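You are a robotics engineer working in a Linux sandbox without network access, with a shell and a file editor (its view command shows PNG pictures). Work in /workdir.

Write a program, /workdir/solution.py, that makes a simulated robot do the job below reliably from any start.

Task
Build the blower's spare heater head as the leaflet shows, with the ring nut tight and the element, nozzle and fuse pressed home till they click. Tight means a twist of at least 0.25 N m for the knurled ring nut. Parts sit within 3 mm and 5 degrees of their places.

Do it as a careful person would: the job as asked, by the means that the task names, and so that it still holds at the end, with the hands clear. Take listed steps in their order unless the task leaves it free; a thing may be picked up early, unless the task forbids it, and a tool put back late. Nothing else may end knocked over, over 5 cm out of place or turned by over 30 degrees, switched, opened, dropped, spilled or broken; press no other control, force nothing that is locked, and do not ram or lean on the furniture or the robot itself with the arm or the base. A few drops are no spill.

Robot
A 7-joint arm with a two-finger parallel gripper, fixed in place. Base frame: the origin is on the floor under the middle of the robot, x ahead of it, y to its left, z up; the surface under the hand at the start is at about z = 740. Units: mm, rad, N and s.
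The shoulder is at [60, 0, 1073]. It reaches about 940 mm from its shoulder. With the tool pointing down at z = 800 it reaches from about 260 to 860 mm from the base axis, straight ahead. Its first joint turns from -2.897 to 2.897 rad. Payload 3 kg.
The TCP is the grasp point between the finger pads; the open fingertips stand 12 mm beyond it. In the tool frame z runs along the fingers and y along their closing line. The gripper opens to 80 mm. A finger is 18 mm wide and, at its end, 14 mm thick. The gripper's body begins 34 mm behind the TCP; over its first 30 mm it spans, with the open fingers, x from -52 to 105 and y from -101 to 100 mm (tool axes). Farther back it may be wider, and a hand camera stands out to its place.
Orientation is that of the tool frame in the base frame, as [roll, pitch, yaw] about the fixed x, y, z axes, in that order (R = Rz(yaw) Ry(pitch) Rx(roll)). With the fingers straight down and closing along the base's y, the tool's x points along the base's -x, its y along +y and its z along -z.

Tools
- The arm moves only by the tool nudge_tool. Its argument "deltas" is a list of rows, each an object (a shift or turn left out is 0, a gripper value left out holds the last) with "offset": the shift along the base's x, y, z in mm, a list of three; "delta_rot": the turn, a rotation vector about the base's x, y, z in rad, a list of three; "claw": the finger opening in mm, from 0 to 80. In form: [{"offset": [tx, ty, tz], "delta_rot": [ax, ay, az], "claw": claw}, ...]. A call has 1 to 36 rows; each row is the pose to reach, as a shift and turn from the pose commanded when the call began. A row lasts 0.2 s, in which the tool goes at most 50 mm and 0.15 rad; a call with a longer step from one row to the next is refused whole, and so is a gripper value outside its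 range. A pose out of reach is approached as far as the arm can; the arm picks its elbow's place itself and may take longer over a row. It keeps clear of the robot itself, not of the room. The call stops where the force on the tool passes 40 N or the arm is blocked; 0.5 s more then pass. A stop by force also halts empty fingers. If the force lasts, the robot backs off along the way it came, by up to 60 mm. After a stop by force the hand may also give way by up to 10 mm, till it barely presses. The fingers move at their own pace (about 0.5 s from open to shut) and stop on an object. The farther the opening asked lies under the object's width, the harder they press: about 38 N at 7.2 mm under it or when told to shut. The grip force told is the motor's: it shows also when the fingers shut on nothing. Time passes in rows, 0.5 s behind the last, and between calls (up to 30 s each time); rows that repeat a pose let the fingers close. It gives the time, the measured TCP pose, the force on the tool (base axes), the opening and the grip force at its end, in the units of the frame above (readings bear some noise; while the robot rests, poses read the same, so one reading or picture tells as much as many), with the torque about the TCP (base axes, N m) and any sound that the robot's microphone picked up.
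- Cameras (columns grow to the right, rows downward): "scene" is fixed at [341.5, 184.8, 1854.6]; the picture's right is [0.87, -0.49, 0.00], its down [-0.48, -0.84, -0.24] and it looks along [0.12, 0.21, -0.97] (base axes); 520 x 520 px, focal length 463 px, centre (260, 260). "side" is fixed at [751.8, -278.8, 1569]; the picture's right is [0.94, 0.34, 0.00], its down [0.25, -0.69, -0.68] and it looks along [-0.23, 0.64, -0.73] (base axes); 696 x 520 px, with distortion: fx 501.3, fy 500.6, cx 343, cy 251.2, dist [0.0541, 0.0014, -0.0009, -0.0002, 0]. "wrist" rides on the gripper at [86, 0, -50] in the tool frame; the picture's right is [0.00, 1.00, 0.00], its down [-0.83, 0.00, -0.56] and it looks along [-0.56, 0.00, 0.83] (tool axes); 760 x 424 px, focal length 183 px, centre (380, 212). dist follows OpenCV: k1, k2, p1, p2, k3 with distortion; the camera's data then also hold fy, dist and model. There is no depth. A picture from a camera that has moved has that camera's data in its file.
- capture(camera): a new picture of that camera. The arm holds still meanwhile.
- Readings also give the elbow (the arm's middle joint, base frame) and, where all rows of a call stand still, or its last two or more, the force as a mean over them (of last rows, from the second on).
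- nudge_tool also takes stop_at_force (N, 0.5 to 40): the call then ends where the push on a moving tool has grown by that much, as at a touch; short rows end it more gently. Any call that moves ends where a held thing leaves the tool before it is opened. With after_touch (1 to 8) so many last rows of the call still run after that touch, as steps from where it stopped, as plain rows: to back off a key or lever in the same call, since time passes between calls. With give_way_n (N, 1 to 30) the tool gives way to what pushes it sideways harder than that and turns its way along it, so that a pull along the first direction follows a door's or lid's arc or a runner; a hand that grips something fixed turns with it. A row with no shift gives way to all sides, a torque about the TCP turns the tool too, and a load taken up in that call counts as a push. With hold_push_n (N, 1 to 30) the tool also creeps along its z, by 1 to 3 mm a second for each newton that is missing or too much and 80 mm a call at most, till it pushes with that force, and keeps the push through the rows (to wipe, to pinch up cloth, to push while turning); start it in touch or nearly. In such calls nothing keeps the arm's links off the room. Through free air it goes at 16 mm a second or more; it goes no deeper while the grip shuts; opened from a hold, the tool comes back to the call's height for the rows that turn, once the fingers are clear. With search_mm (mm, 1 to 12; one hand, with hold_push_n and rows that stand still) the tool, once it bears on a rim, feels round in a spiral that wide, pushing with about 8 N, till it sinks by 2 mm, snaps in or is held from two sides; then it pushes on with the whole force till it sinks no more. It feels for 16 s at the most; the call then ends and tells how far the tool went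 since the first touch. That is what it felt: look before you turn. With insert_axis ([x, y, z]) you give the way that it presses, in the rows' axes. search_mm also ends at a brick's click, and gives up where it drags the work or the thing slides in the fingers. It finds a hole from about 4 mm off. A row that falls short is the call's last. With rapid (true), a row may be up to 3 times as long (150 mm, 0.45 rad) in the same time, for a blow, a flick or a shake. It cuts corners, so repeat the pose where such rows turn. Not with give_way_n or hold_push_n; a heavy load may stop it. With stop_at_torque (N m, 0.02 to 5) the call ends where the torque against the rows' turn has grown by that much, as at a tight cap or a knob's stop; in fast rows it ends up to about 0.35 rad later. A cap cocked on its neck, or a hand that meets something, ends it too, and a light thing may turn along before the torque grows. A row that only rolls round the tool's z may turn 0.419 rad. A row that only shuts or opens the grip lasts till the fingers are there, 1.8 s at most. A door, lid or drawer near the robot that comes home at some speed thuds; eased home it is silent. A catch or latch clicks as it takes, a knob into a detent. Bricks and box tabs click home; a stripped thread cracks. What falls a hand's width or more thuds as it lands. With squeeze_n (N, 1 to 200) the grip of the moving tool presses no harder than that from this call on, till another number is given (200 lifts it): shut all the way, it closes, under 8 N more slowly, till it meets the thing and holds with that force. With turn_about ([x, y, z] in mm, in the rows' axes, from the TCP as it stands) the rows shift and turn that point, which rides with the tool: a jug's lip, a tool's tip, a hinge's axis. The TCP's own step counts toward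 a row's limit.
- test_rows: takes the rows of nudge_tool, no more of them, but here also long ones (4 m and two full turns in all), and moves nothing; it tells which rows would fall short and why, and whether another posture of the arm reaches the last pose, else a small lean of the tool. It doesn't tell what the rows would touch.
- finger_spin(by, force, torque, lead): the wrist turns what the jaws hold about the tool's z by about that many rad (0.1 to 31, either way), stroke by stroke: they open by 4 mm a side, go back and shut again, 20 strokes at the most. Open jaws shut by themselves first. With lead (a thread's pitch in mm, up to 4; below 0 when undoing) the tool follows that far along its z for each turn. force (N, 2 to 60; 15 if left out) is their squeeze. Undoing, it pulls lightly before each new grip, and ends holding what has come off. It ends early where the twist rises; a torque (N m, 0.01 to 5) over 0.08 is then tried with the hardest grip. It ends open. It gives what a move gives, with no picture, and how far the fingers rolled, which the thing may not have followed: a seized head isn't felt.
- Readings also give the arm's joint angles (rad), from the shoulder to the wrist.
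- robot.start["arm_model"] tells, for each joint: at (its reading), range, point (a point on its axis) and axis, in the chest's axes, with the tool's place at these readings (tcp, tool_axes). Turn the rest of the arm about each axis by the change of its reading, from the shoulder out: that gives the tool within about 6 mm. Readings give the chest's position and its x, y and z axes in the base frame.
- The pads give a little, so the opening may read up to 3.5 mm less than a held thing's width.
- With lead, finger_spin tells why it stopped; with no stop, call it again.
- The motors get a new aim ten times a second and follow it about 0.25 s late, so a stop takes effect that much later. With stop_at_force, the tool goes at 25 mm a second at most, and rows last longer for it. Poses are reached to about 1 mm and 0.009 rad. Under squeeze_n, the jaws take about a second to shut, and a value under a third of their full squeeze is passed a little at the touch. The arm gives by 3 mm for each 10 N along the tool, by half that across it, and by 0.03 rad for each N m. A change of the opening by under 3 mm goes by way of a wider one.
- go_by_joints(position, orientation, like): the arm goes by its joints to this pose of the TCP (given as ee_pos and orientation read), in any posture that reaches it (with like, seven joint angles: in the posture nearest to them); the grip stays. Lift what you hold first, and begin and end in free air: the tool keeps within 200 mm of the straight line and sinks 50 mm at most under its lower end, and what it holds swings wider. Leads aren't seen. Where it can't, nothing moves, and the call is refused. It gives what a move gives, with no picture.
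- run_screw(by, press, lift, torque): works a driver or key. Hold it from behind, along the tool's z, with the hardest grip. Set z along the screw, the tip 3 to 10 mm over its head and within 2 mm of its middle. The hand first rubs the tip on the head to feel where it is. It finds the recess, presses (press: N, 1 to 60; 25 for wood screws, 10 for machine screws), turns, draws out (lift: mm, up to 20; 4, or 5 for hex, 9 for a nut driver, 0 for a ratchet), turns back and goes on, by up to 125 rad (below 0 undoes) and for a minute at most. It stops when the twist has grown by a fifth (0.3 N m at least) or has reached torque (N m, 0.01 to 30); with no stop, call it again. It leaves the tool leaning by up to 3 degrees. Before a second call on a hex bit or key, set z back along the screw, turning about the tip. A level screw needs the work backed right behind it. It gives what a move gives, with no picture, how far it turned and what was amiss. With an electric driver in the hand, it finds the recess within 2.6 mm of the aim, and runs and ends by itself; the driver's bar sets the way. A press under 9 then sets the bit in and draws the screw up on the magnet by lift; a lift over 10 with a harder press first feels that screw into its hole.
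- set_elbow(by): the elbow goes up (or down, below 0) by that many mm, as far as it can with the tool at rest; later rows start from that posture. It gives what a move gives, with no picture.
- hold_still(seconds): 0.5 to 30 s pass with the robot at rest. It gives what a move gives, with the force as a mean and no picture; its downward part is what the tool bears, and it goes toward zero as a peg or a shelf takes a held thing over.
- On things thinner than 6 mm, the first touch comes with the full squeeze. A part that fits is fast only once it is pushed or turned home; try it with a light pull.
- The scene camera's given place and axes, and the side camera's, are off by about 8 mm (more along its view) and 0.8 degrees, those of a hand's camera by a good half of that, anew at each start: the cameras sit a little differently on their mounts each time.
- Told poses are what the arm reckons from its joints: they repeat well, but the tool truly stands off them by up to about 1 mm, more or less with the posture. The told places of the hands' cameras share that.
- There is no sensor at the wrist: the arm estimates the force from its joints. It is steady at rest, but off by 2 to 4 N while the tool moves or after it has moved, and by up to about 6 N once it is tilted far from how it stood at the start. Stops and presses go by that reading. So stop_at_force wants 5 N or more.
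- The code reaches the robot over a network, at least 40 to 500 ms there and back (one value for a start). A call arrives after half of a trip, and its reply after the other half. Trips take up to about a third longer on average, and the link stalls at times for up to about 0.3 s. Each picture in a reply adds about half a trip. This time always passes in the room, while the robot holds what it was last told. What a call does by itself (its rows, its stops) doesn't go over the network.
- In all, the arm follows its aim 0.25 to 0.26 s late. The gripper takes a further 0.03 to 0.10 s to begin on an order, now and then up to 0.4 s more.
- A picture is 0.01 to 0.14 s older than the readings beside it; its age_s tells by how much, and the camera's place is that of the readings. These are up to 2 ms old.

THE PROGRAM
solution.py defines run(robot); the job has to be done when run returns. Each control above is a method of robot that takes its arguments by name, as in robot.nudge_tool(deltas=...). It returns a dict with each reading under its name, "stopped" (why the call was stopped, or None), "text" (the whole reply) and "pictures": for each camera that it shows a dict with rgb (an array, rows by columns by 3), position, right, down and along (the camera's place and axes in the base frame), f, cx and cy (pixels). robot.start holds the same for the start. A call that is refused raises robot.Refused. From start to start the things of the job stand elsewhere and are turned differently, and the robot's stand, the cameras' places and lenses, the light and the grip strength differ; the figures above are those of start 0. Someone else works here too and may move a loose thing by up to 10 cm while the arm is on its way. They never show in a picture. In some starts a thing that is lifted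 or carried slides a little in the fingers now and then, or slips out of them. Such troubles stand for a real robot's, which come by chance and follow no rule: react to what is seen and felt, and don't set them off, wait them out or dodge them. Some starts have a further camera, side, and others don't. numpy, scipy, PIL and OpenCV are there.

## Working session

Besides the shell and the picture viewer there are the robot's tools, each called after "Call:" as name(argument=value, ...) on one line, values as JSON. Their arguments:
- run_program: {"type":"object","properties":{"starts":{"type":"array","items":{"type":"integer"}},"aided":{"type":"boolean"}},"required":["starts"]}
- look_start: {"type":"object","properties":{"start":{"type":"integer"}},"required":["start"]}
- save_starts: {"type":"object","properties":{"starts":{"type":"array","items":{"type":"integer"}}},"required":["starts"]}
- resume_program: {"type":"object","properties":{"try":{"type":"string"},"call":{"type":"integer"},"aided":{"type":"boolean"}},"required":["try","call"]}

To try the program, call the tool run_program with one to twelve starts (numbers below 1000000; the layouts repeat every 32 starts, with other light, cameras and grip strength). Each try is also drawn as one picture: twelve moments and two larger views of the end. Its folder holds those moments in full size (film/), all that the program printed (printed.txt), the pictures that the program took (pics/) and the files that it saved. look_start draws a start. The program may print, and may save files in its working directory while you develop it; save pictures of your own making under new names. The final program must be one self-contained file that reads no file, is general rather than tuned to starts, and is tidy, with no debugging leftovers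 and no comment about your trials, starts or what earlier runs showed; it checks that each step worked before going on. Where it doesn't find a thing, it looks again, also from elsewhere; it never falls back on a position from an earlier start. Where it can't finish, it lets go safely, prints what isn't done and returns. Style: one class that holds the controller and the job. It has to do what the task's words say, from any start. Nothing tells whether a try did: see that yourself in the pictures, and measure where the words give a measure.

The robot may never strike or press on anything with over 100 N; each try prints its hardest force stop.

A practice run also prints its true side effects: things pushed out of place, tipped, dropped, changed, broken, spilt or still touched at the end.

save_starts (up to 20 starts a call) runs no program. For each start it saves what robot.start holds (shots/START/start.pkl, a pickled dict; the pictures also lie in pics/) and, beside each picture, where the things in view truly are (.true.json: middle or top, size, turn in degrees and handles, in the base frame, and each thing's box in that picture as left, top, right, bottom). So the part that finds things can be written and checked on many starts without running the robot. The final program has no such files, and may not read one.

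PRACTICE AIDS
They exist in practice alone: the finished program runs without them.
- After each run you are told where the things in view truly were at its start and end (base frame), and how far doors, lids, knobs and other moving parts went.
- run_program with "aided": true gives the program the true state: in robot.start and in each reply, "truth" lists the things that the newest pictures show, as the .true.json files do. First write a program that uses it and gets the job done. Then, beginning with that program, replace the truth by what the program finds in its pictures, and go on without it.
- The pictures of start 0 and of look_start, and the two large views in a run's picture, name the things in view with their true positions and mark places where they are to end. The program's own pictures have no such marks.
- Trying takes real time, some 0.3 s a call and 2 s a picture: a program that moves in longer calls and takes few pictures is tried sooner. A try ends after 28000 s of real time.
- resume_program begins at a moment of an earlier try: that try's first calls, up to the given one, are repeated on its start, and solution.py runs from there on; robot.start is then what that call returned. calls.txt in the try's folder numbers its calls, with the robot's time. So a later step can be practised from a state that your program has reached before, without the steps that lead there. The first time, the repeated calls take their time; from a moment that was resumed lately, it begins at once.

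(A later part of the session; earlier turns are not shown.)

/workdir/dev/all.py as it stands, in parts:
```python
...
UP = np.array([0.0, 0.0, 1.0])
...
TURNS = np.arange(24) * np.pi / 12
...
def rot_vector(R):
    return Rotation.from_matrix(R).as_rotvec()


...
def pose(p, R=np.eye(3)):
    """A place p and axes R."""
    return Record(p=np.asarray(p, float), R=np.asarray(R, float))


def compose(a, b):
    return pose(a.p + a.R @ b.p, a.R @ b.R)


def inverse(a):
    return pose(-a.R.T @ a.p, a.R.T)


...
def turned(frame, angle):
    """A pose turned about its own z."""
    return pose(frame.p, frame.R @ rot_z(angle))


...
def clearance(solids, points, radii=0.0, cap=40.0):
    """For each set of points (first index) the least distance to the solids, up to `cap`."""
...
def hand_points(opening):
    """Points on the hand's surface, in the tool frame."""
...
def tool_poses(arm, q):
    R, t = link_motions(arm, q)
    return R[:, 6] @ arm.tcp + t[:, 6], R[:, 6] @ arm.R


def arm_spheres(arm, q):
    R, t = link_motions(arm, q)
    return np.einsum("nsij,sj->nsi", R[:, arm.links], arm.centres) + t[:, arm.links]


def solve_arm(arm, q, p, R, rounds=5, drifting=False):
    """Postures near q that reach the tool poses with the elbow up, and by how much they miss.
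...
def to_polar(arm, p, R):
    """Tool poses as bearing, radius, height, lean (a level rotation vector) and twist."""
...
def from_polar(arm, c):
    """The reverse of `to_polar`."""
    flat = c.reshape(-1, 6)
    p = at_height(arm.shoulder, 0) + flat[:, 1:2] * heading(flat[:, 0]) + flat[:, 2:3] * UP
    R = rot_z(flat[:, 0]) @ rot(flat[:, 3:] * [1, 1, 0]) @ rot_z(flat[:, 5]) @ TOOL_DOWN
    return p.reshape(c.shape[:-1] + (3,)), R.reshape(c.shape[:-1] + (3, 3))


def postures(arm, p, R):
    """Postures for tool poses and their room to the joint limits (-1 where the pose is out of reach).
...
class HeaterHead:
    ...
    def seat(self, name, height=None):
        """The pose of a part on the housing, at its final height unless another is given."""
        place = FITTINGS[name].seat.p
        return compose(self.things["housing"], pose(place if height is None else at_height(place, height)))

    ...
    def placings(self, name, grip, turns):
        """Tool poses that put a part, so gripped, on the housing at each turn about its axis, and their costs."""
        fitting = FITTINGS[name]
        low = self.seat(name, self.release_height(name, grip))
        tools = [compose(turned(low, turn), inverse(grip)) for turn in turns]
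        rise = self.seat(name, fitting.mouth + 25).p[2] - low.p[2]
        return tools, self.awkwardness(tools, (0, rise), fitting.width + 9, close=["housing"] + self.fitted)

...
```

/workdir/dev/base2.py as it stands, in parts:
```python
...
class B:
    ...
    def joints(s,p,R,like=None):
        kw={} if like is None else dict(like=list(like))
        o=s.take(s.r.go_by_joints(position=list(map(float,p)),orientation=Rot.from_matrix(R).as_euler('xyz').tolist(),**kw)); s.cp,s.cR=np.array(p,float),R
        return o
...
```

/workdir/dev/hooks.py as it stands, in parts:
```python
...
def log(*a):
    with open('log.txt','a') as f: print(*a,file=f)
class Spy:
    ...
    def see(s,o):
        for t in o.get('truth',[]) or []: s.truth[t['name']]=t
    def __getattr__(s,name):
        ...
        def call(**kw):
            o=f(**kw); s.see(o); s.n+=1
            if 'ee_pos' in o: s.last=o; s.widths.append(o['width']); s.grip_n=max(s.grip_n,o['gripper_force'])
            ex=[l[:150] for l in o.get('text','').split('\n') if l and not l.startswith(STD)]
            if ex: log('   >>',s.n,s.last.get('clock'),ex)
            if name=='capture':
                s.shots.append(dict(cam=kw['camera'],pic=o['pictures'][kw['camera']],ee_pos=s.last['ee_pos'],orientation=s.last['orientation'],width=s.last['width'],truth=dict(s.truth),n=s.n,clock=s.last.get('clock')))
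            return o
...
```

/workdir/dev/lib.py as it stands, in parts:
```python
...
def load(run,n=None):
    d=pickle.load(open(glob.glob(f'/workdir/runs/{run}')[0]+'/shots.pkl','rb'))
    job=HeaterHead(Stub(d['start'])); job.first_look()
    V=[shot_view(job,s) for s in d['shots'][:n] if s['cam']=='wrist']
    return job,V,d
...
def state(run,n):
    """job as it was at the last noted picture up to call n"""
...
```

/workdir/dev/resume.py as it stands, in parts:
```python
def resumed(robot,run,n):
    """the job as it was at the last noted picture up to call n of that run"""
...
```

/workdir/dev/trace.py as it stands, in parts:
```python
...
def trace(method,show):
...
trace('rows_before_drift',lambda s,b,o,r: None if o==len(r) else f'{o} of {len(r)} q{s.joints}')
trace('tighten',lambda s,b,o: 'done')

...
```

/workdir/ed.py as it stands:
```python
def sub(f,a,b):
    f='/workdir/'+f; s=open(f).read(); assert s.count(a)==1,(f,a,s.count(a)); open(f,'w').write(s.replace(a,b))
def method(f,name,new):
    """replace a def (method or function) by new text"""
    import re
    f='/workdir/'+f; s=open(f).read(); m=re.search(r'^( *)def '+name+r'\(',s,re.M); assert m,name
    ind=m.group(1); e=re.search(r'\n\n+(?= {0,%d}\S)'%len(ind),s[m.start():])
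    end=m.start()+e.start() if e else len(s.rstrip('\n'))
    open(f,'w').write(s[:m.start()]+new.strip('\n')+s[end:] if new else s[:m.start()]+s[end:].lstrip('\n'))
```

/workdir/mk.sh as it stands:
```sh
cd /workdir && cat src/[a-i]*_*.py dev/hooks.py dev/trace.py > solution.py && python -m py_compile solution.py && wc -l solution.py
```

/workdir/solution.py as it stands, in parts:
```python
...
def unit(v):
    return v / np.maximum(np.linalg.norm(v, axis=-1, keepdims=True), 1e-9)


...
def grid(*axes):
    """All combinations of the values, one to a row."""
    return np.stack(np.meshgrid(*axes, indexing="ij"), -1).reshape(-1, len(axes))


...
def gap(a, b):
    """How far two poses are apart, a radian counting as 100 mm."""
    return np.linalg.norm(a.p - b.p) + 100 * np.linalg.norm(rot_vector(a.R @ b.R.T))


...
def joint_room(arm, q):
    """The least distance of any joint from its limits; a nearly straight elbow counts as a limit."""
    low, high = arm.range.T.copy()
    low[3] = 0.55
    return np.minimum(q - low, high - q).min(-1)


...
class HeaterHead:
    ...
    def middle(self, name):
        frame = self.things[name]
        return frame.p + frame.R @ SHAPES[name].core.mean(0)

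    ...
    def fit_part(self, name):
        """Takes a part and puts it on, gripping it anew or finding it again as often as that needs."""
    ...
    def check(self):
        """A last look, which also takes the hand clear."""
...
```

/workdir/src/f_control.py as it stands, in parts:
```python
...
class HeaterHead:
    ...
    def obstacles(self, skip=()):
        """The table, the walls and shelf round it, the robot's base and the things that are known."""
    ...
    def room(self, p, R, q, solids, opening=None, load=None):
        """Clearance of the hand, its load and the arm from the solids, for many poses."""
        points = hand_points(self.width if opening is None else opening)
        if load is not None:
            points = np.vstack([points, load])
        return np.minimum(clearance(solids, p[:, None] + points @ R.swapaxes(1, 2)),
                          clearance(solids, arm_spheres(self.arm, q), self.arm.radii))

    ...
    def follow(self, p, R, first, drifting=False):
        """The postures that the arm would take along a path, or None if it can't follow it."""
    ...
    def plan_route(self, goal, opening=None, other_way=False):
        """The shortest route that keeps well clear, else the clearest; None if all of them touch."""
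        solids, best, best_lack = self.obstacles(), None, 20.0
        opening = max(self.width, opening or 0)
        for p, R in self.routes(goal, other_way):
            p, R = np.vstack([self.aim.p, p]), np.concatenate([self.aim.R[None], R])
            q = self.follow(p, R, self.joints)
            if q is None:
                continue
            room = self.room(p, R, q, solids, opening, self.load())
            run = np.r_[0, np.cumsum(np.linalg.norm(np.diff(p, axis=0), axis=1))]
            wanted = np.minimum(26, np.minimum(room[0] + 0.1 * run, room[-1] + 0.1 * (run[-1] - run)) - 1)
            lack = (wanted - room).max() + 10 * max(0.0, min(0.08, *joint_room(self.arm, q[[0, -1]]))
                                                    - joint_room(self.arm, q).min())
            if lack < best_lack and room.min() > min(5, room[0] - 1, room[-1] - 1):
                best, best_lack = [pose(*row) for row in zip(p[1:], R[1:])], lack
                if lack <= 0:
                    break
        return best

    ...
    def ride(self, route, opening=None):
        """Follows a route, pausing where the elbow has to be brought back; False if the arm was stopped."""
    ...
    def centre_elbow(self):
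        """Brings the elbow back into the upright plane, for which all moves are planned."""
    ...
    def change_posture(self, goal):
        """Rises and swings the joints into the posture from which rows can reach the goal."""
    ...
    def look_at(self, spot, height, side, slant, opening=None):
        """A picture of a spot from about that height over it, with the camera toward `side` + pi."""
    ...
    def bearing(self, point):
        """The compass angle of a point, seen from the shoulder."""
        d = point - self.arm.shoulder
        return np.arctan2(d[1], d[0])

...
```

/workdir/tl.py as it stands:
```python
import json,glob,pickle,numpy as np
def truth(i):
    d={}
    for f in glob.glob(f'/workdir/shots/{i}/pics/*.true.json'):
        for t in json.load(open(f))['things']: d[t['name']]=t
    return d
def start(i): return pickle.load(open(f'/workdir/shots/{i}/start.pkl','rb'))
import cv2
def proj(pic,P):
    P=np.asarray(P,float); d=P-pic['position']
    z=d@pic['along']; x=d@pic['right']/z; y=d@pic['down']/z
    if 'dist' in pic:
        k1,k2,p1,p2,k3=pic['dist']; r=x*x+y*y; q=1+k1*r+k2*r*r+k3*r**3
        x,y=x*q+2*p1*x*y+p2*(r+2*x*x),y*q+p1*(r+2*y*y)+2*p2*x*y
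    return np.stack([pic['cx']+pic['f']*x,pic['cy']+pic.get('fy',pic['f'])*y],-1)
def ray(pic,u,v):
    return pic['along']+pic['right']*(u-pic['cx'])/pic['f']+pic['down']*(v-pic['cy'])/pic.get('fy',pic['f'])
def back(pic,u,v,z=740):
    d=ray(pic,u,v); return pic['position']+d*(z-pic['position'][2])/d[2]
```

```bash
cd /workdir; cat > dev/t63.py <<'E'
exec(open('/workdir/dev/lib.py').read())
job=state('049_start155',539); job.joints=np.array([-0.02,0.62,-0.01,1.9,1.94,0.45,0.79])
tools,cost=job.placings('fuse',job.grip,TURNS); cost+=0.25*np.array([np.linalg.norm(rot_vector(t.R@job.aim.R.T)) for t in tools])
goal=compose(turned(job.seat('fuse',46+32),TURNS[cost.argmin()]),inverse(job.grip))
q,slack=postures(job.arm,goal.p[None],goal.R[None]); print(goal.p,q,slack)
ends=np.array([to_polar(job.arm,e.p,e.R) for e in (goal,job.aim)])
for radius,height in ((600,1060),(520,1130),(600,1130),(680,1100),(600,1200),(520,1220),(600,1280)):
    raised=ends.copy(); raised[:,1],raised[:,2]=radius,height
    there,here=(pose(*from_polar(job.arm,e)) for e in raised)
    wanted=job.follow(*from_polar(job.arm,np.linspace(ends[0],raised[0],12)),q[0]); route=job.plan_route(here)
    if wanted is None or route is None: print(radius,height,wanted is None,route is None); continue
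    q0=job.follow(np.array([r.p for r in route]),np.array([r.R for r in route]),job.joints)[-1]
    sw=np.linspace(q0,wanted[-1],30); P,R=tool_poses(job.arm,sw)
    print(radius,height,q0,wanted[-1],job.room(P,R,sw,job.obstacles(),load=job.load()).min().round(),P[:,2].min().round(),np.linalg.norm(P-np.linspace(P[0],P[-1],30),axis=1).max().round())
E
python dev/t63.py; grep -h -A1 -B3 'change_posture False' runs/049_start149/log.txt | cut -c1-160
```

```text
[459.67  28.73 854.93] [[ 0.14  0.03  0.05  2.77 -2.14  0.65 -0.37]] [0.27]
600 1060 [-0.01 -0.   -0.    2.27  1.4   0.41  1.39] [ 0.1  -0.   -0.    2.27 -1.35  0.49 -1.37] 40.0 1052.0 12.0
520 1130 [-0.04 -0.35  0.01  2.5   1.15  0.47  1.66] [ 0.14 -0.34 -0.01  2.48 -1.14  0.56 -1.6 ] 40.0 1118.0 17.0
600 1130 [-0.03 -0.11 -0.01  2.26  1.14  0.46  1.67] [ 0.12 -0.1  -0.    2.24 -1.13  0.55 -1.61] 40.0 1118.0 16.0
680 1100 [-0.01  0.15 -0.02  2.    1.16  0.46  1.64] [ 0.1   0.16  0.01  1.99 -1.15  0.53 -1.6 ] 40.0 1089.0 15.0
600 1200 [-0.06 -0.18 -0.    2.19  0.93  0.55  1.89] [ 0.15 -0.17 -0.01  2.16 -0.95  0.64 -1.82] 40.0 1184.0 19.0
520 1220 [-0.09 -0.45  0.01  2.4   0.88  0.61  1.94] [ 0.19 -0.43 -0.02  2.37 -0.91  0.69 -1.86] 40.0 1201.0 22.0
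600 1280 [-0.09 -0.23 -0.    2.06  0.76  0.69  2.08] [ 0.18 -0.21 -0.01  2.03 -0.8   0.77 -2.  ] 40.0 1259.0 22.0
 422  771.9 confirm True housing [524.  -47.4 779. ] y-158.2 t0.0 d[ 0.3  -0.26 -0.01] sup 0.48/91 
 422  771.9 confirm True fuse [476.9 -55.5 792. ] y-158.1 t0.0 d[-0.36 -0.53 -0.  ] sup 0.53/36 
 422  771.9 insert fuse True c3
 422  771.9 change_posture False q[-0.07  0.1   0.03  2.71 -2.27  0.63 -0.33]
 422  771.9 travel FAILED [ 528.52  -49.95 1016.43] gap 281.5 q[-0.07  0.1   0.03  2.71 -2.27  0.63 -0.33]
 422  771.9 change_posture False q[-0.07  0.1   0.03  2.71 -2.27  0.63 -0.33]
 422  771.9 travel FAILED [526.29 -65.33 997.16] gap 273.0 q[-0.07  0.1   0.03  2.71 -2.27  0.63 -0.33]
 422  771.9 change_posture False q[-0.07  0.1   0.03  2.71 -2.27  0.63 -0.33]
 422  771.9 travel FAILED [460.23 -39.72 928.53] gap 285.4 q[-0.07  0.1   0.03  2.71 -2.27  0.63 -0.33]
 422  771.9 change_posture False q[-0.07  0.1   0.03  2.71 -2.27  0.63 -0.33]
 422  771.9 travel FAILED [463.35 -55.99 997.16] gap 236.0 q[-0.07  0.1   0.03  2.71 -2.27  0.63 -0.33]
 422  771.9 change_posture False q[-0.07  0.1   0.03  2.71 -2.27  0.63 -0.33]
 422  771.9 travel FAILED [458.35 -44.62 928.53] gap 360.1 q[-0.07  0.1   0.03  2.71 -2.27  0.63 -0.33]
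 422  771.9 change_posture False q[-0.07  0.1   0.03  2.71 -2.27  0.63 -0.33]
 422  771.9 travel FAILED [449.86 -42.88 946.43] gap 376.8 q[-0.07  0.1   0.03  2.71 -2.27  0.63 -0.33]
 422  771.9 change_posture False q[-0.07  0.1   0.03  2.71 -2.27  0.63 -0.33]
 422  771.9 travel FAILED [459.71 -42.76 928.53] gap 327.4 q[-0.07  0.1   0.03  2.71 -2.27  0.63 -0.33]
 422  771.9 change_posture False q[-0.07  0.1   0.03  2.71 -2.27  0.63 -0.33]
 422  771.9 travel FAILED [456.39 -45.81 928.53] gap 393.5 q[-0.07  0.1   0.03  2.71 -2.27  0.63 -0.33]
 422  771.9 change_posture False q[-0.07  0.1   0.03  2.71 -2.27  0.63 -0.33]
 422  771.9 travel FAILED [449.63 -39.28 984.45] gap 425.2 q[-0.07  0.1   0.03  2.71 -2.27  0.63 -0.33]
 422  771.9 change_posture False q[-0.07  0.1   0.03  2.71 -2.27  0.63 -0.33]
 422  771.9 travel FAILED [ 519.27  -46.38 1014.45] gap 456.8 q[-0.07  0.1   0.03  2.71 -2.27  0.63 -0.33]
 422  771.9 change_posture False q[-0.07  0.1   0.03  2.71 -2.27  0.63 -0.33]
 422  771.9 travel FAILED [ 511.79  -34.69 1035.18] gap 474.8 q[-0.07  0.1   0.03  2.71 -2.27  0.63 -0.33]
 422  771.9 change_posture False q[-0.07  0.1   0.03  2.71 -2.27  0.63 -0.33]
 422  771.9 travel FAILED [449.61 -41.17 984.45] gap 450.7 q[-0.07  0.1   0.03  2.71 -2.27  0.63 -0.33]
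 422  771.9 change_posture False q[-0.07  0.1   0.03  2.71 -2.27  0.63 -0.33]
 422  771.9 travel FAILED [514.43 -62.15 995.18] gap 329.9 q[-0.07  0.1   0.03  2.71 -2.27  0.63 -0.33]
 422  771.9 change_posture False q[-0.07  0.1   0.03  2.71 -2.27  0.63 -0.33]
 422  771.9 travel FAILED [454.47 -45.12 984.45] gap 324.5 q[-0.07  0.1   0.03  2.71 -2.27  0.63 -0.33]
 422  771.9 change_posture False q[-0.07  0.1   0.03  2.71 -2.27  0.63 -0.33]
 422  771.9 travel FAILED [ 524.11  -52.21 1014.45] gap 358.6 q[-0.07  0.1   0.03  2.71 -2.27  0.63 -0.33]
 422  771.9 change_posture False q[-0.07  0.1   0.03  2.71 -2.27  0.63 -0.33]
 422  771.9 travel FAILED [ 530.16  -46.   1006.55] gap 362.9 q[-0.07  0.1   0.03  2.71 -2.27  0.63 -0.33]
 422  771.9 change_posture False q[-0.07  0.1   0.03  2.71 -2.27  0.63 -0.33]
 422  771.9 travel FAILED [ 528.69  -46.18 1014.45] gap 264.1 q[-0.07  0.1   0.03  2.71 -2.27  0.63 -0.33]
 422  771.9 change_posture False q[-0.07  0.1   0.03  2.71 -2.27  0.63 -0.33]
 422  771.9 travel FAILED [ 540.56  -53.34 1035.18] gap 262.6 q[-0.07  0.1   0.03  2.71 -2.27  0.63 -0.33]
 422  771.9 change_posture False q[-0.07  0.1   0.03  2.71 -2.27  0.63 -0.33]
 422  771.9 travel FAILED [ 527.88  -44.47 1014.45] gap 276.3 q[-0.07  0.1   0.03  2.71 -2.27  0.63 -0.33]
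 422  771.9 change_posture False q[-0.07  0.1   0.03  2.71 -2.27  0.63 -0.33]
 422  771.9 travel FAILED [ 528.79  -48.06 1014.45] gap 267.2 q[-0.07  0.1   0.03  2.71 -2.27  0.63 -0.33]
 422  771.9 change_posture False q[-0.07  0.1   0.03  2.71 -2.27  0.63 -0.33]
 422  771.9 travel FAILED [ 470.9   268.53 1025.18] gap 523.2 q[-0.07  0.1   0.03  2.71 -2.27  0.63 -0.33]
 422  771.9 change_posture False q[-0.07  0.1   0.03  2.71 -2.27  0.63 -0.33]
 422  771.9 travel FAILED [ 461.86  252.73 1009.94] gap 495.4 q[-0.07  0.1   0.03  2.71 -2.27  0.63 -0.33]
 422  771.9 change_posture False q[-0.07  0.1   0.03  2.71 -2.27  0.63 -0.33]
 422  771.9 travel FAILED [ 480.24  258.62 1025.18] gap 550.3 q[-0.07  0.1   0.03  2.71 -2.27  0.63 -0.33]
 422  771.9 change_posture False q[-0.07  0.1   0.03  2.71 -2.27  0.63 -0.33]
 422  771.9 travel FAILED [ 458.47  274.11 1025.18] gap 494.3 q[-0.07  0.1   0.03  2.71 -2.27  0.63 -0.33]
 422  771.9 change_posture False q[-0.07  0.1   0.03  2.71 -2.27  0.63 -0.33]
 422  771.9 travel FAILED [ 483.44   -7.93 1025.18] gap 393.7 q[-0.07  0.1   0.03  2.71 -2.27  0.63 -0.33]
 422  771.9 change_posture False q[-0.07  0.1   0.03  2.71 -2.27  0.63 -0.33]
 422  771.9 travel FAILED [ 467.05  -15.84 1009.94] gap 373.4 q[-0.07  0.1   0.03  2.71 -2.27  0.63 -0.33]
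 422  771.9 change_posture False q[-0.07  0.1   0.03  2.71 -2.27  0.63 -0.33]
 422  771.9 travel FAILED [ 476.36    3.7  1025.18] gap 360.6 q[-0.07  0.1   0.03  2.71 -2.27  0.63 -0.33]
 422  771.9 change_posture False q[-0.07  0.1   0.03  2.71 -2.27  0.63 -0.33]
 422  771.9 travel FAILED [ 485.53  -21.39 1025.18] gap 427.8 q[-0.07  0.1   0.03  2.71 -2.27  0.63 -0.33]
 422  771.9 change_posture False q[-0.07  0.1   0.03  2.71 -2.27  0.63 -0.33]
 422  771.9 travel FAILED [ 484.72 -287.55 1025.18] gap 556.1 q[-0.07  0.1   0.03  2.71 -2.27  0.63 -0.33]
 422  771.9 change_posture False q[-0.07  0.1   0.03  2.71 -2.27  0.63 -0.33]
 422  771.9 travel FAILED [ 466.65 -285.34 1009.94] gap 543.7 q[-0.07  0.1   0.03  2.71 -2.27  0.63 -0.33]
 422  771.9 change_posture False q[-0.07  0.1   0.03  2.71 -2.27  0.63 -0.33]
 422  771.9 travel FAILED [ 485.05 -273.93 1025.18] gap 508.3 q[-0.07  0.1   0.03  2.71 -2.27  0.63 -0.33]
 422  771.9 change_posture False q[-0.07  0.1   0.03  2.71 -2.27  0.63 -0.33]
 422  771.9 travel FAILED [ 479.2  -300.   1025.18] gap 603.3 q[-0.07  0.1   0.03  2.71 -2.27  0.63 -0.33]
 422  771.9 change_posture False q[-0.07  0.1   0.03  2.71 -2.27  0.63 -0.33]
 422  771.9 travel FAILED [ 480.54 -557.96 1025.18] gap 827.2 q[-0.07  0.1   0.03  2.71 -2.27  0.63 -0.33]
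 422  771.9 change_posture False q[-0.07  0.1   0.03  2.71 -2.27  0.63 -0.33]
 422  771.9 travel FAILED [ 464.1  -550.13 1009.94] gap 814.3 q[-0.07  0.1   0.03  2.71 -2.27  0.63 -0.33]
 422  771.9 change_posture False q[-0.07  0.1   0.03  2.71 -2.27  0.63 -0.33]
 422  771.9 travel FAILED [ 485.17 -545.15 1025.18] gap 777.9 q[-0.07  0.1   0.03  2.71 -2.27  0.63 -0.33]
 422  771.9 change_posture False q[-0.07  0.1   0.03  2.71 -2.27  0.63 -0.33]
 422  771.9 travel FAILED [ 471.36 -568.02 1025.18] gap 841.0 q[-0.07  0.1   0.03  2.71 -2.27  0.63 -0.33]
 422  771.9 change_posture False q[-0.07  0.1   0.03  2.71 -2.27  0.63 -0.33]
 422  771.9 travel FAILED [ 666.95 -505.2  1025.18] gap 613.3 q[-0.07  0.1   0.03  2.71 -2.27  0.63 -0.33]
 422  771.9 change_posture False q[-0.07  0.1   0.03  2.71 -2.27  0.63 -0.33]
 422  771.9 travel FAILED [ 670.66 -523.02 1009.94] gap 611.4 q[-0.07  0.1   0.03  2.71 -2.27  0.63 -0.33]
 422  771.9 change_posture False q[-0.07  0.1   0.03  2.71 -2.27  0.63 -0.33]
 422  771.9 travel FAILED [ 653.95 -509.26 1025.18] gap 588.7 q[-0.07  0.1   0.03  2.71 -2.27  0.63 -0.33]
 422  771.9 change_posture False q[-0.07  0.1   0.03  2.71 -2.27  0.63 -0.33]
 422  771.9 travel FAILED [ 680.52 -506.43 1025.18] gap 650.8 q[-0.07  0.1   0.03  2.71 -2.27  0.63 -0.33]
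 422  771.9 change_posture False q[-0.07  0.1   0.03  2.71 -2.27  0.63 -0.33]
 422  771.9 travel FAILED [ 657.04 -247.77 1025.18] gap 392.7 q[-0.07  0.1   0.03  2.71 -2.27  0.63 -0.33]
 422  771.9 change_posture False q[-0.07  0.1   0.03  2.71 -2.27  0.63 -0.33]
 422  771.9 travel FAILED [ 665.76 -263.75 1009.94] gap 380.5 q[-0.07  0.1   0.03  2.71 -2.27  0.63 -0.33]
 422  771.9 change_posture False q[-0.07  0.1   0.03  2.71 -2.27  0.63 -0.33]
 422  771.9 travel FAILED [ 645.78 -255.42 1025.18] gap 379.5 q[-0.07  0.1   0.03  2.71 -2.27  0.63 -0.33]
 422  771.9 change_posture False q[-0.07  0.1   0.03  2.71 -2.27  0.63 -0.33]
 422  771.9 travel FAILED [ 670.38 -245.01 1025.18] gap 425.0 q[-0.07  0.1   0.03  2.71 -2.27  0.63 -0.33]
 422  771.9 change_posture False q[-0.07  0.1   0.03  2.71 -2.27  0.63 -0.33]
 422  771.9 travel FAILED [ 645.67    4.46 1025.18] gap 315.0 q[-0.07  0.1   0.03  2.71 -2.27  0.63 -0.33]
 422  771.9 change_posture False q[-0.07  0.1   0.03  2.71 -2.27  0.63 -0.33]
 422  771.9 travel FAILED [ 659.89   -6.9  1009.94] gap 287.1 q[-0.07  0.1   0.03  2.71 -2.27  0.63 -0.33]
 422  771.9 change_posture False q[-0.07  0.1   0.03  2.71 -2.27  0.63 -0.33]
 422  771.9 travel FAILED [ 656.9    12.17 1025.18] gap 336.0 q[-0.07  0.1   0.03  2.71 -2.27  0.63 -0.33]
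 422  771.9 change_posture False q[-0.07  0.1   0.03  2.71 -2.27  0.63 -0.33]
 422  771.9 travel FAILED [ 638.24   -6.96 1025.18] gap 318.0 q[-0.07  0.1   0.03  2.71 -2.27  0.63 -0.33]
 422  771.9 change_posture False q[-0.07  0.1   0.03  2.71 -2.27  0.63 -0.33]
 422  771.9 travel FAILED [ 638.06  252.57 1025.18] gap 463.9 q[-0.07  0.1   0.03  2.71 -2.27  0.63 -0.33]
 422  771.9 change_posture False q[-0.07  0.1   0.03  2.71 -2.27  0.63 -0.33]
 422  771.9 travel FAILED [ 655.62  247.77 1009.94] gap 441.8 q[-0.07  0.1   0.03  2.71 -2.27  0.63 -0.33]
 422  771.9 change_posture False q[-0.07  0.1   0.03  2.71 -2.27  0.63 -0.33]
 422  771.9 travel FAILED [ 635.76  239.15 1025.18] gap 478.4 q[-0.07  0.1   0.03  2.71 -2.27  0.63 -0.33]
```

```bash
cd /workdir; grep -A40 ' 422 .*insert fuse' runs/049_start149/log.txt >/dev/null; awk '($1+0>422) || ($1==">>" && $2>422)' runs/049_start149/log.txt | cut -c1-150 | head -24; grep '^ 422 .*\(travel\|change\)' runs/049_start149/log.txt | tail -2; cat > dev/t64.py <<'E'
exec(open('/workdir/dev/lib.py').read())
for run,n,q0 in (('049_start149',422,[-0.07,0.1,0.03,2.71,-2.27,0.63,-0.33]),('049_start155',573,[-1.62,-0.76,2.24,2.92,0.55,-0.56,-2.27])):
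    job=state(run,n); job.joints=np.array(q0); print(run,job.aim.p,job.aim.R[:,2],to_polar(job.arm,job.aim.p,job.aim.R))
    p=job.aim.p+np.arange(0,260,20.)[:,None]*UP; R=np.tile(job.aim.R,(len(p),1,1))
    hand=clearance(job.obstacles(),p[:,None]+hand_points(job.width)@R.swapaxes(1,2)); print(' hand',hand.round())
    for drift in (False,True):
        q=job.joints[None]
        for k in range(0,len(p),2):
            q,miss=solve_arm(job.arm,q,p[k:k+1],R[k:k+1],3,drift); print('  ',drift,p[k,2].round(),q[0],miss.round(1),clearance(job.obstacles(),arm_spheres(job.arm,q),job.arm.radii).round())
E
python dev/t64.py
```

```text
 427  811.9 swing_joints True q[ 0.79 -0.14 -0.01  2.3  -0.01  0.98 -0.45]
 431  817.6 swing_joints True q[ 0.21 -0.36  0.    2.54 -0.11  1.2  -0.36]
 435  823.4 swing_joints True q[-0.48 -0.17 -0.03  2.35 -0.12  1.19 -0.37]
 439  828.7 swing_joints True q[-0.9   0.38 -0.02  1.64 -0.1   1.35 -0.41]
 443  836.6 swing_joints True q[-0.66  0.42  0.01  1.67 -0.21  0.88 -2.31]
 450  845.9 swing_joints True q[ 0.13 -0.09  0.02  2.36 -0.25  0.7  -2.24]
 454  851.0 swing_joints True q[ 0.49  0.12  0.08  2.09 -0.26  0.75 -2.26]
 456  852.1 search housing [523.4 -47.9 779.5] y-158.4 t0.0 
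 458  859.4 swing_joints True q[-0.07 -0.16 -0.04  2.4  -0.01  0.9  -2.  ]
 462  868.7 swing_joints True q[-0.15 -0.26  0.04  2.88 -0.04  0.27  0.13]
 464  869.8 inspect housing [523.9 -47.7 779.3] y-158.5 t0.0 sup 0.43 
 464  869.8 height_of nut 63.4
 464  869.8 height_of nozzle 180.1
 464  869.8 height_of fuse 31.2
 422  771.9 change_posture False q[-0.07  0.1   0.03  2.71 -2.27  0.63 -0.33]
 422  771.9 travel FAILED [ 635.76  239.15 1025.18] gap 478.4 q[-0.07  0.1   0.03  2.71 -2.27  0.63 -0.33]
049_start149 [477.6 -54.9 846.5] [ 0.61 -0.47 -0.64] [ -0.13 421.18 846.5   -0.45  -0.75   2.61]
 hand [ 9.  9.  9.  9.  8.  8. 16. 23. 33. 40. 40. 40. 40.]
   False 846.0 [-0.06  0.1   0.02  2.71 -2.27  0.63 -0.33] [0.] [40.]
   False 886.0 [-0.08 -0.04  0.01  2.74 -2.18  0.56 -0.47] [0.] [26.]
   False 926.0 [-0.1  -0.17  0.01  2.77 -2.05  0.49 -0.64] [0.] [2.]
   False 966.0 [-0.12 -0.3   0.01  2.79 -1.89  0.44 -0.85] [0.] [-11.]
   False 1006.0 [-0.14 -0.42  0.01  2.81 -1.69  0.4  -1.08] [0.] [-20.]
   False 1046.0 [-0.13 -0.54  0.    2.83 -1.46  0.4  -1.33] [0.] [-34.]
   False 1086.0 [-0.1  -0.63 -0.01  2.82 -1.24  0.44 -1.56] [0.] [-32.]
   True 846.0 [-0.07  0.1   0.03  2.71 -2.27  0.63 -0.33] [0.] [40.]
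   True 886.0 [-0.08 -0.04  0.02  2.74 -2.18  0.56 -0.47] [0.] [26.]
   True 926.0 [-0.09 -0.17  0.01  2.77 -2.05  0.49 -0.64] [0.] [2.]
   True 966.0 [-0.12 -0.3   0.01  2.79 -1.89  0.44 -0.85] [0.] [-11.]
   True 1006.0 [-0.14 -0.42  0.01  2.81 -1.69  0.4  -1.08] [0.] [-20.]
   True 1046.0 [-0.14 -0.54  0.01  2.83 -1.46  0.4  -1.33] [0.] [-34.]
   True 1086.0 [-0.1  -0.63 -0.01  2.82 -1.25  0.45 -1.56] [0.] [-32.]
049_start155 [459.2  30.3 847.9] [ 0.65 -0.41 -0.64] [  0.08 400.43 847.9   -0.52  -0.71   2.52]
 hand [13. 23. 24. 24. 23. 23. 30. 38. 40. 40. 40. 40. 40.]
   False 848.0 [-1.66 -0.73  2.29  2.91  0.62 -0.58 -2.34] [3.1] [27.]
   False 888.0 [-1.57 -0.55  2.21  2.92  0.87 -0.55 -2.66] [0.] [40.]
   False 928.0 [-1.48 -0.37  2.13  2.87  1.2  -0.56 -3.09] [0.] [40.]
   False 968.0 [-1.45 -0.13  2.09  2.8   1.46 -0.58 -3.51] [56.3] [40.]
   False 1008.0 [-1.52  0.11  2.17  2.7   1.67 -0.58 -3.65] [164.1] [40.]
   False 1048.0 [-1.6   0.23  2.27  2.55  1.89 -0.58 -3.65] [294.4] [40.]
   False 1088.0 [-1.57  0.33  2.26  2.41  2.05 -0.58 -3.65] [411.8] [40.]
   True 848.0 [-1.62 -0.76  2.24  2.92  0.56 -0.56 -2.27] [0.] [26.]
   True 888.0 [-1.42 -0.66  2.04  2.96  0.63 -0.47 -2.41] [0.] [29.]
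   True 928.0 [-1.16 -0.63  1.79  2.98  0.73 -0.34 -2.56] [0.] [35.]
   True 968.0 [-0.91 -0.71  1.53  2.99  0.8  -0.17 -2.68] [0.] [40.]
   True 1008.0 [-0.75 -0.84  1.34  2.98  0.81  0.02 -2.75] [0.] [40.]
   True 1048.0 [-0.68 -0.98  1.2   2.96  0.78  0.19 -2.79] [0.] [40.]
   True 1088.0 [-0.65 -1.09  1.08  2.92  0.73  0.34 -2.83] [0.] [40.]
```

```bash
cd /workdir; python - <<'E'
from ed import *
F='src/f_control.py'
sub(F,'''            if q is None:
                continue
''','''            if q is None or abs(q[-1, 2]) > max(0.6, abs(q[0, 2]) + 0.1):
                continue
''')
method(F,'travel','''
    def find_route(self, goal, opening):
        """A route to the goal, if need be from another posture of the arm; or None."""
        route = self.plan_route(goal, opening)
        if route is None and self.change_posture(goal):
            route = self.plan_route(goal, opening)
        return route or self.plan_route(goal, opening, other_way=True)

    def back_out(self):
        """Leaves a cramped spot by the straight move that gains the most room; False if none gains much."""
        best, most = None, 15.0
        for way in 160 * unit(grid((-1, 0, 1), (-1, 0, 1), (0, 1))):
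            p, R = np.linspace(self.aim.p, self.aim.p + way, 17), np.tile(self.aim.R, (17, 1, 1))
            q = self.follow(p, R, self.joints, drifting=True)
            if q is not None:
                room = self.room(p, R, q, self.obstacles(), load=self.load())
                ease = room + 100 * np.minimum(joint_room(self.arm, q), 0.25)
                gain = ease[-1] - ease[0] + way[2] / 30
                if gain > most and room.min() > min(5, room[0] - 1):
                    best, most = way, gain
        if best is not None:
            self.shift(best, 5.0, stop_at_force=8)
            self.centre_elbow()
        return best is not None

    def travel(self, goal, opening=None):
        """Goes to a pose through free air; False if there is no way or the arm was stopped."""
        self.centre_elbow()
        route = self.find_route(goal, opening)
        if route is None and self.back_out():
            route = self.find_route(goal, opening)
        if route is None:
            self.out_of_reach.append(goal)
        return route is not None and self.ride(route, opening) and gap(self.tool, goal) < 6
''')
sub('dev/hooks.py','''            o=f(**kw); s.see(o); s.n+=1
''','''            try: o=f(**kw)
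            except s.Refused as e: log('   >>',s.n,'REFUSED',name,str(e)[:500]); raise
            s.see(o); s.n+=1
''')
sub('dev/trace.py',"trace('tighten'","trace('back_out',lambda s,b,o: f'{o} {s.aim.p} q{s.joints}')\ntrace('tighten'")
E
cat > dev/t65.py <<'E'
exec(open('/workdir/dev/lib.py').read())
for run,n,q0 in (('049_start149',422,[-0.07,0.1,0.03,2.71,-2.27,0.63,-0.33]),('049_start155',573,[-1.62,-0.76,2.24,2.92,0.55,-0.56,-2.27])):
    job=state(run,n); job.joints=np.array(q0); job.fitted.append('fuse')
    def shift(by,*a,**k):
        p=np.linspace(job.aim.p,job.aim.p+by,17); job.joints=job.follow(p,np.tile(job.aim.R,(17,1,1)),job.joints,True)[-1]; job.aim=job.tool=pose(p[-1],job.aim.R); print('shift',by,job.joints)
    job.shift=shift; job.swing_joints=lambda goal,q,m: print('swing to',q) or setattr(job,'joints',q) or True; job.raise_elbow=lambda: None
    t=time.time(); print(job.back_out(),time.time()-t)
    job.ride=lambda r,o=None: print('ride',len(r)) or setattr(job,'tool',r[-1]) or True; job.glance=lambda: 'view'
    spot=job.middle('housing'); print(job.look_at(spot,175,job.bearing(spot)+2.0,0.5))
E
python dev/t65.py
cat > dev/w9.py <<'E'


def run(robot):
    spy,job=resumed(robot,'049_start155',539)
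    job.fit_part('fuse'); job.check(); print('ok')
E
sh mk.sh && cat dev/resume.py dev/w9.py >> solution.py
```

```text
shift [  0. 160.   0.] [ 0.17  0.16  0.26  2.64 -1.75  0.8  -0.46]
swing to [ 0.43  0.16  0.    2.64 -1.73  0.76 -0.46]
True 0.5192420482635498
ride 16
view
shift [92.38 92.38 92.38] [-1.22 -0.9   1.82  2.62  0.67  0.01 -2.44]
True 0.3797593116760254
ride 16
view
2307 solution.py
```

```bash
cd /workdir && ls src dev | head -100 && cat dev/w9.py && cat dev/resume.py && wc -l src/*.py
```

```text
dev:
adv.py
all.py
base.py
base2.py
cache_0.pkl
cache_1.pkl
cache_10.pkl
cache_11.pkl
cache_12.pkl
cache_13.pkl
cache_14.pkl
cache_15.pkl
cache_16.pkl
cache_17.pkl
cache_18.pkl
cache_19.pkl
cache_2.pkl
cache_20.pkl
cache_21.pkl
cache_3.pkl
cache_4.pkl
cache_5.pkl
cache_6.pkl
cache_7.pkl
cache_8.pkl
cache_9.pkl
cal.py
drops.py
e1.py
e10.py
e11.py
e12.py
e2.py
e3.py
e4.py
e5.py
e6.py
e7.py
e8.py
e9.py
fake.py
final_v1.py
grips.pkl
hooks.py
lib.py
m1.py
m2.py
m3.py
mkcases.py
mkgrips.py
mounts.pkl
resume.py
rnd.py
s1.py
s2.py
s3.py
t1.py
t10.py
t11.py
t12.py
t13.py
t14.py
t15.py
t16.py
t17.py
t18.py
t19.py
t2.py
t20.py
t21.py
t22.py
t23.py
t24.py
t25.py
t26.py
t27.py
t28.py
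t29.py
t3.py
t30.py
t31.py
t32.py
t33.py
t34.py
t35.py
t36.py
t37.py
t38.py
t39.py
t4.py
t40.py
t41.py
t42.py
t43.py
t5.py
t50.py
t51.py
t52.py
t53.py


def run(robot):
    spy,job=resumed(robot,'049_start155',539)
    job.fit_part('fuse'); job.check(); print('ok')


def resumed(robot,run,n):
    """the job as it was at the last noted picture up to call n of that run"""
    d=pickle.load(open(f'/workdir/runs/{run}/shots.pkl','rb'))
    spy=Spy(robot); now=spy.start; spy.start=d['start']; job=HeaterHead(spy); spy.n=n
    s=[s for s in d['shots'] if 'notes' in s and s['n']<=n][-1]; N=s['notes'][-1]; spy.truth=dict(s['truth'])
    job.things={k:pose(*f) for k,f in N['things'].items()}; job.fitted=list(N['fitted']); job.held=N['held']; job.grip=N['grip'] and pose(*N['grip']); job.mount=pose(*N['mount'])
    job.last_seen=dict(N.get('last_seen',{})); job.grip_width=s['width']
    if 'table' in N: job.table=pose(*N['table'])
    else:
        job.first_look(); V=[]
        for s in d['shots'][:8]:
            v=make_view(s['pic']); v.tool=pose(s['ee_pos'],Rotation.from_euler('xyz',s['orientation']).as_matrix()); v.free=hand_mask(v,job.mount,80.); mount_camera([v],job.mount); v.tone=table_tone(v,job.table_points(20.)); V.append(v)
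        job.table=find_table(V,job.table.p,yaw_of(job.table)+np.radians(np.arange(-2,2.1,0.5)),30,4.0)
    job.rest(); job.aim=job.tool; job.opening=0.0 if job.held else job.width
    job.snaps=sum(FITTINGS[f].click>0 for f in job.fitted)
    return spy,job
   133 src/a_geom.py
   321 src/b1_model.py
   145 src/b2_arm.py
   139 src/c_table.py
   177 src/d_find.py
   373 src/f_control.py
   203 src/g_look.py
   261 src/h_job.py
   455 src/i_work.py
     4 src/z_run.py
  2211 total
```

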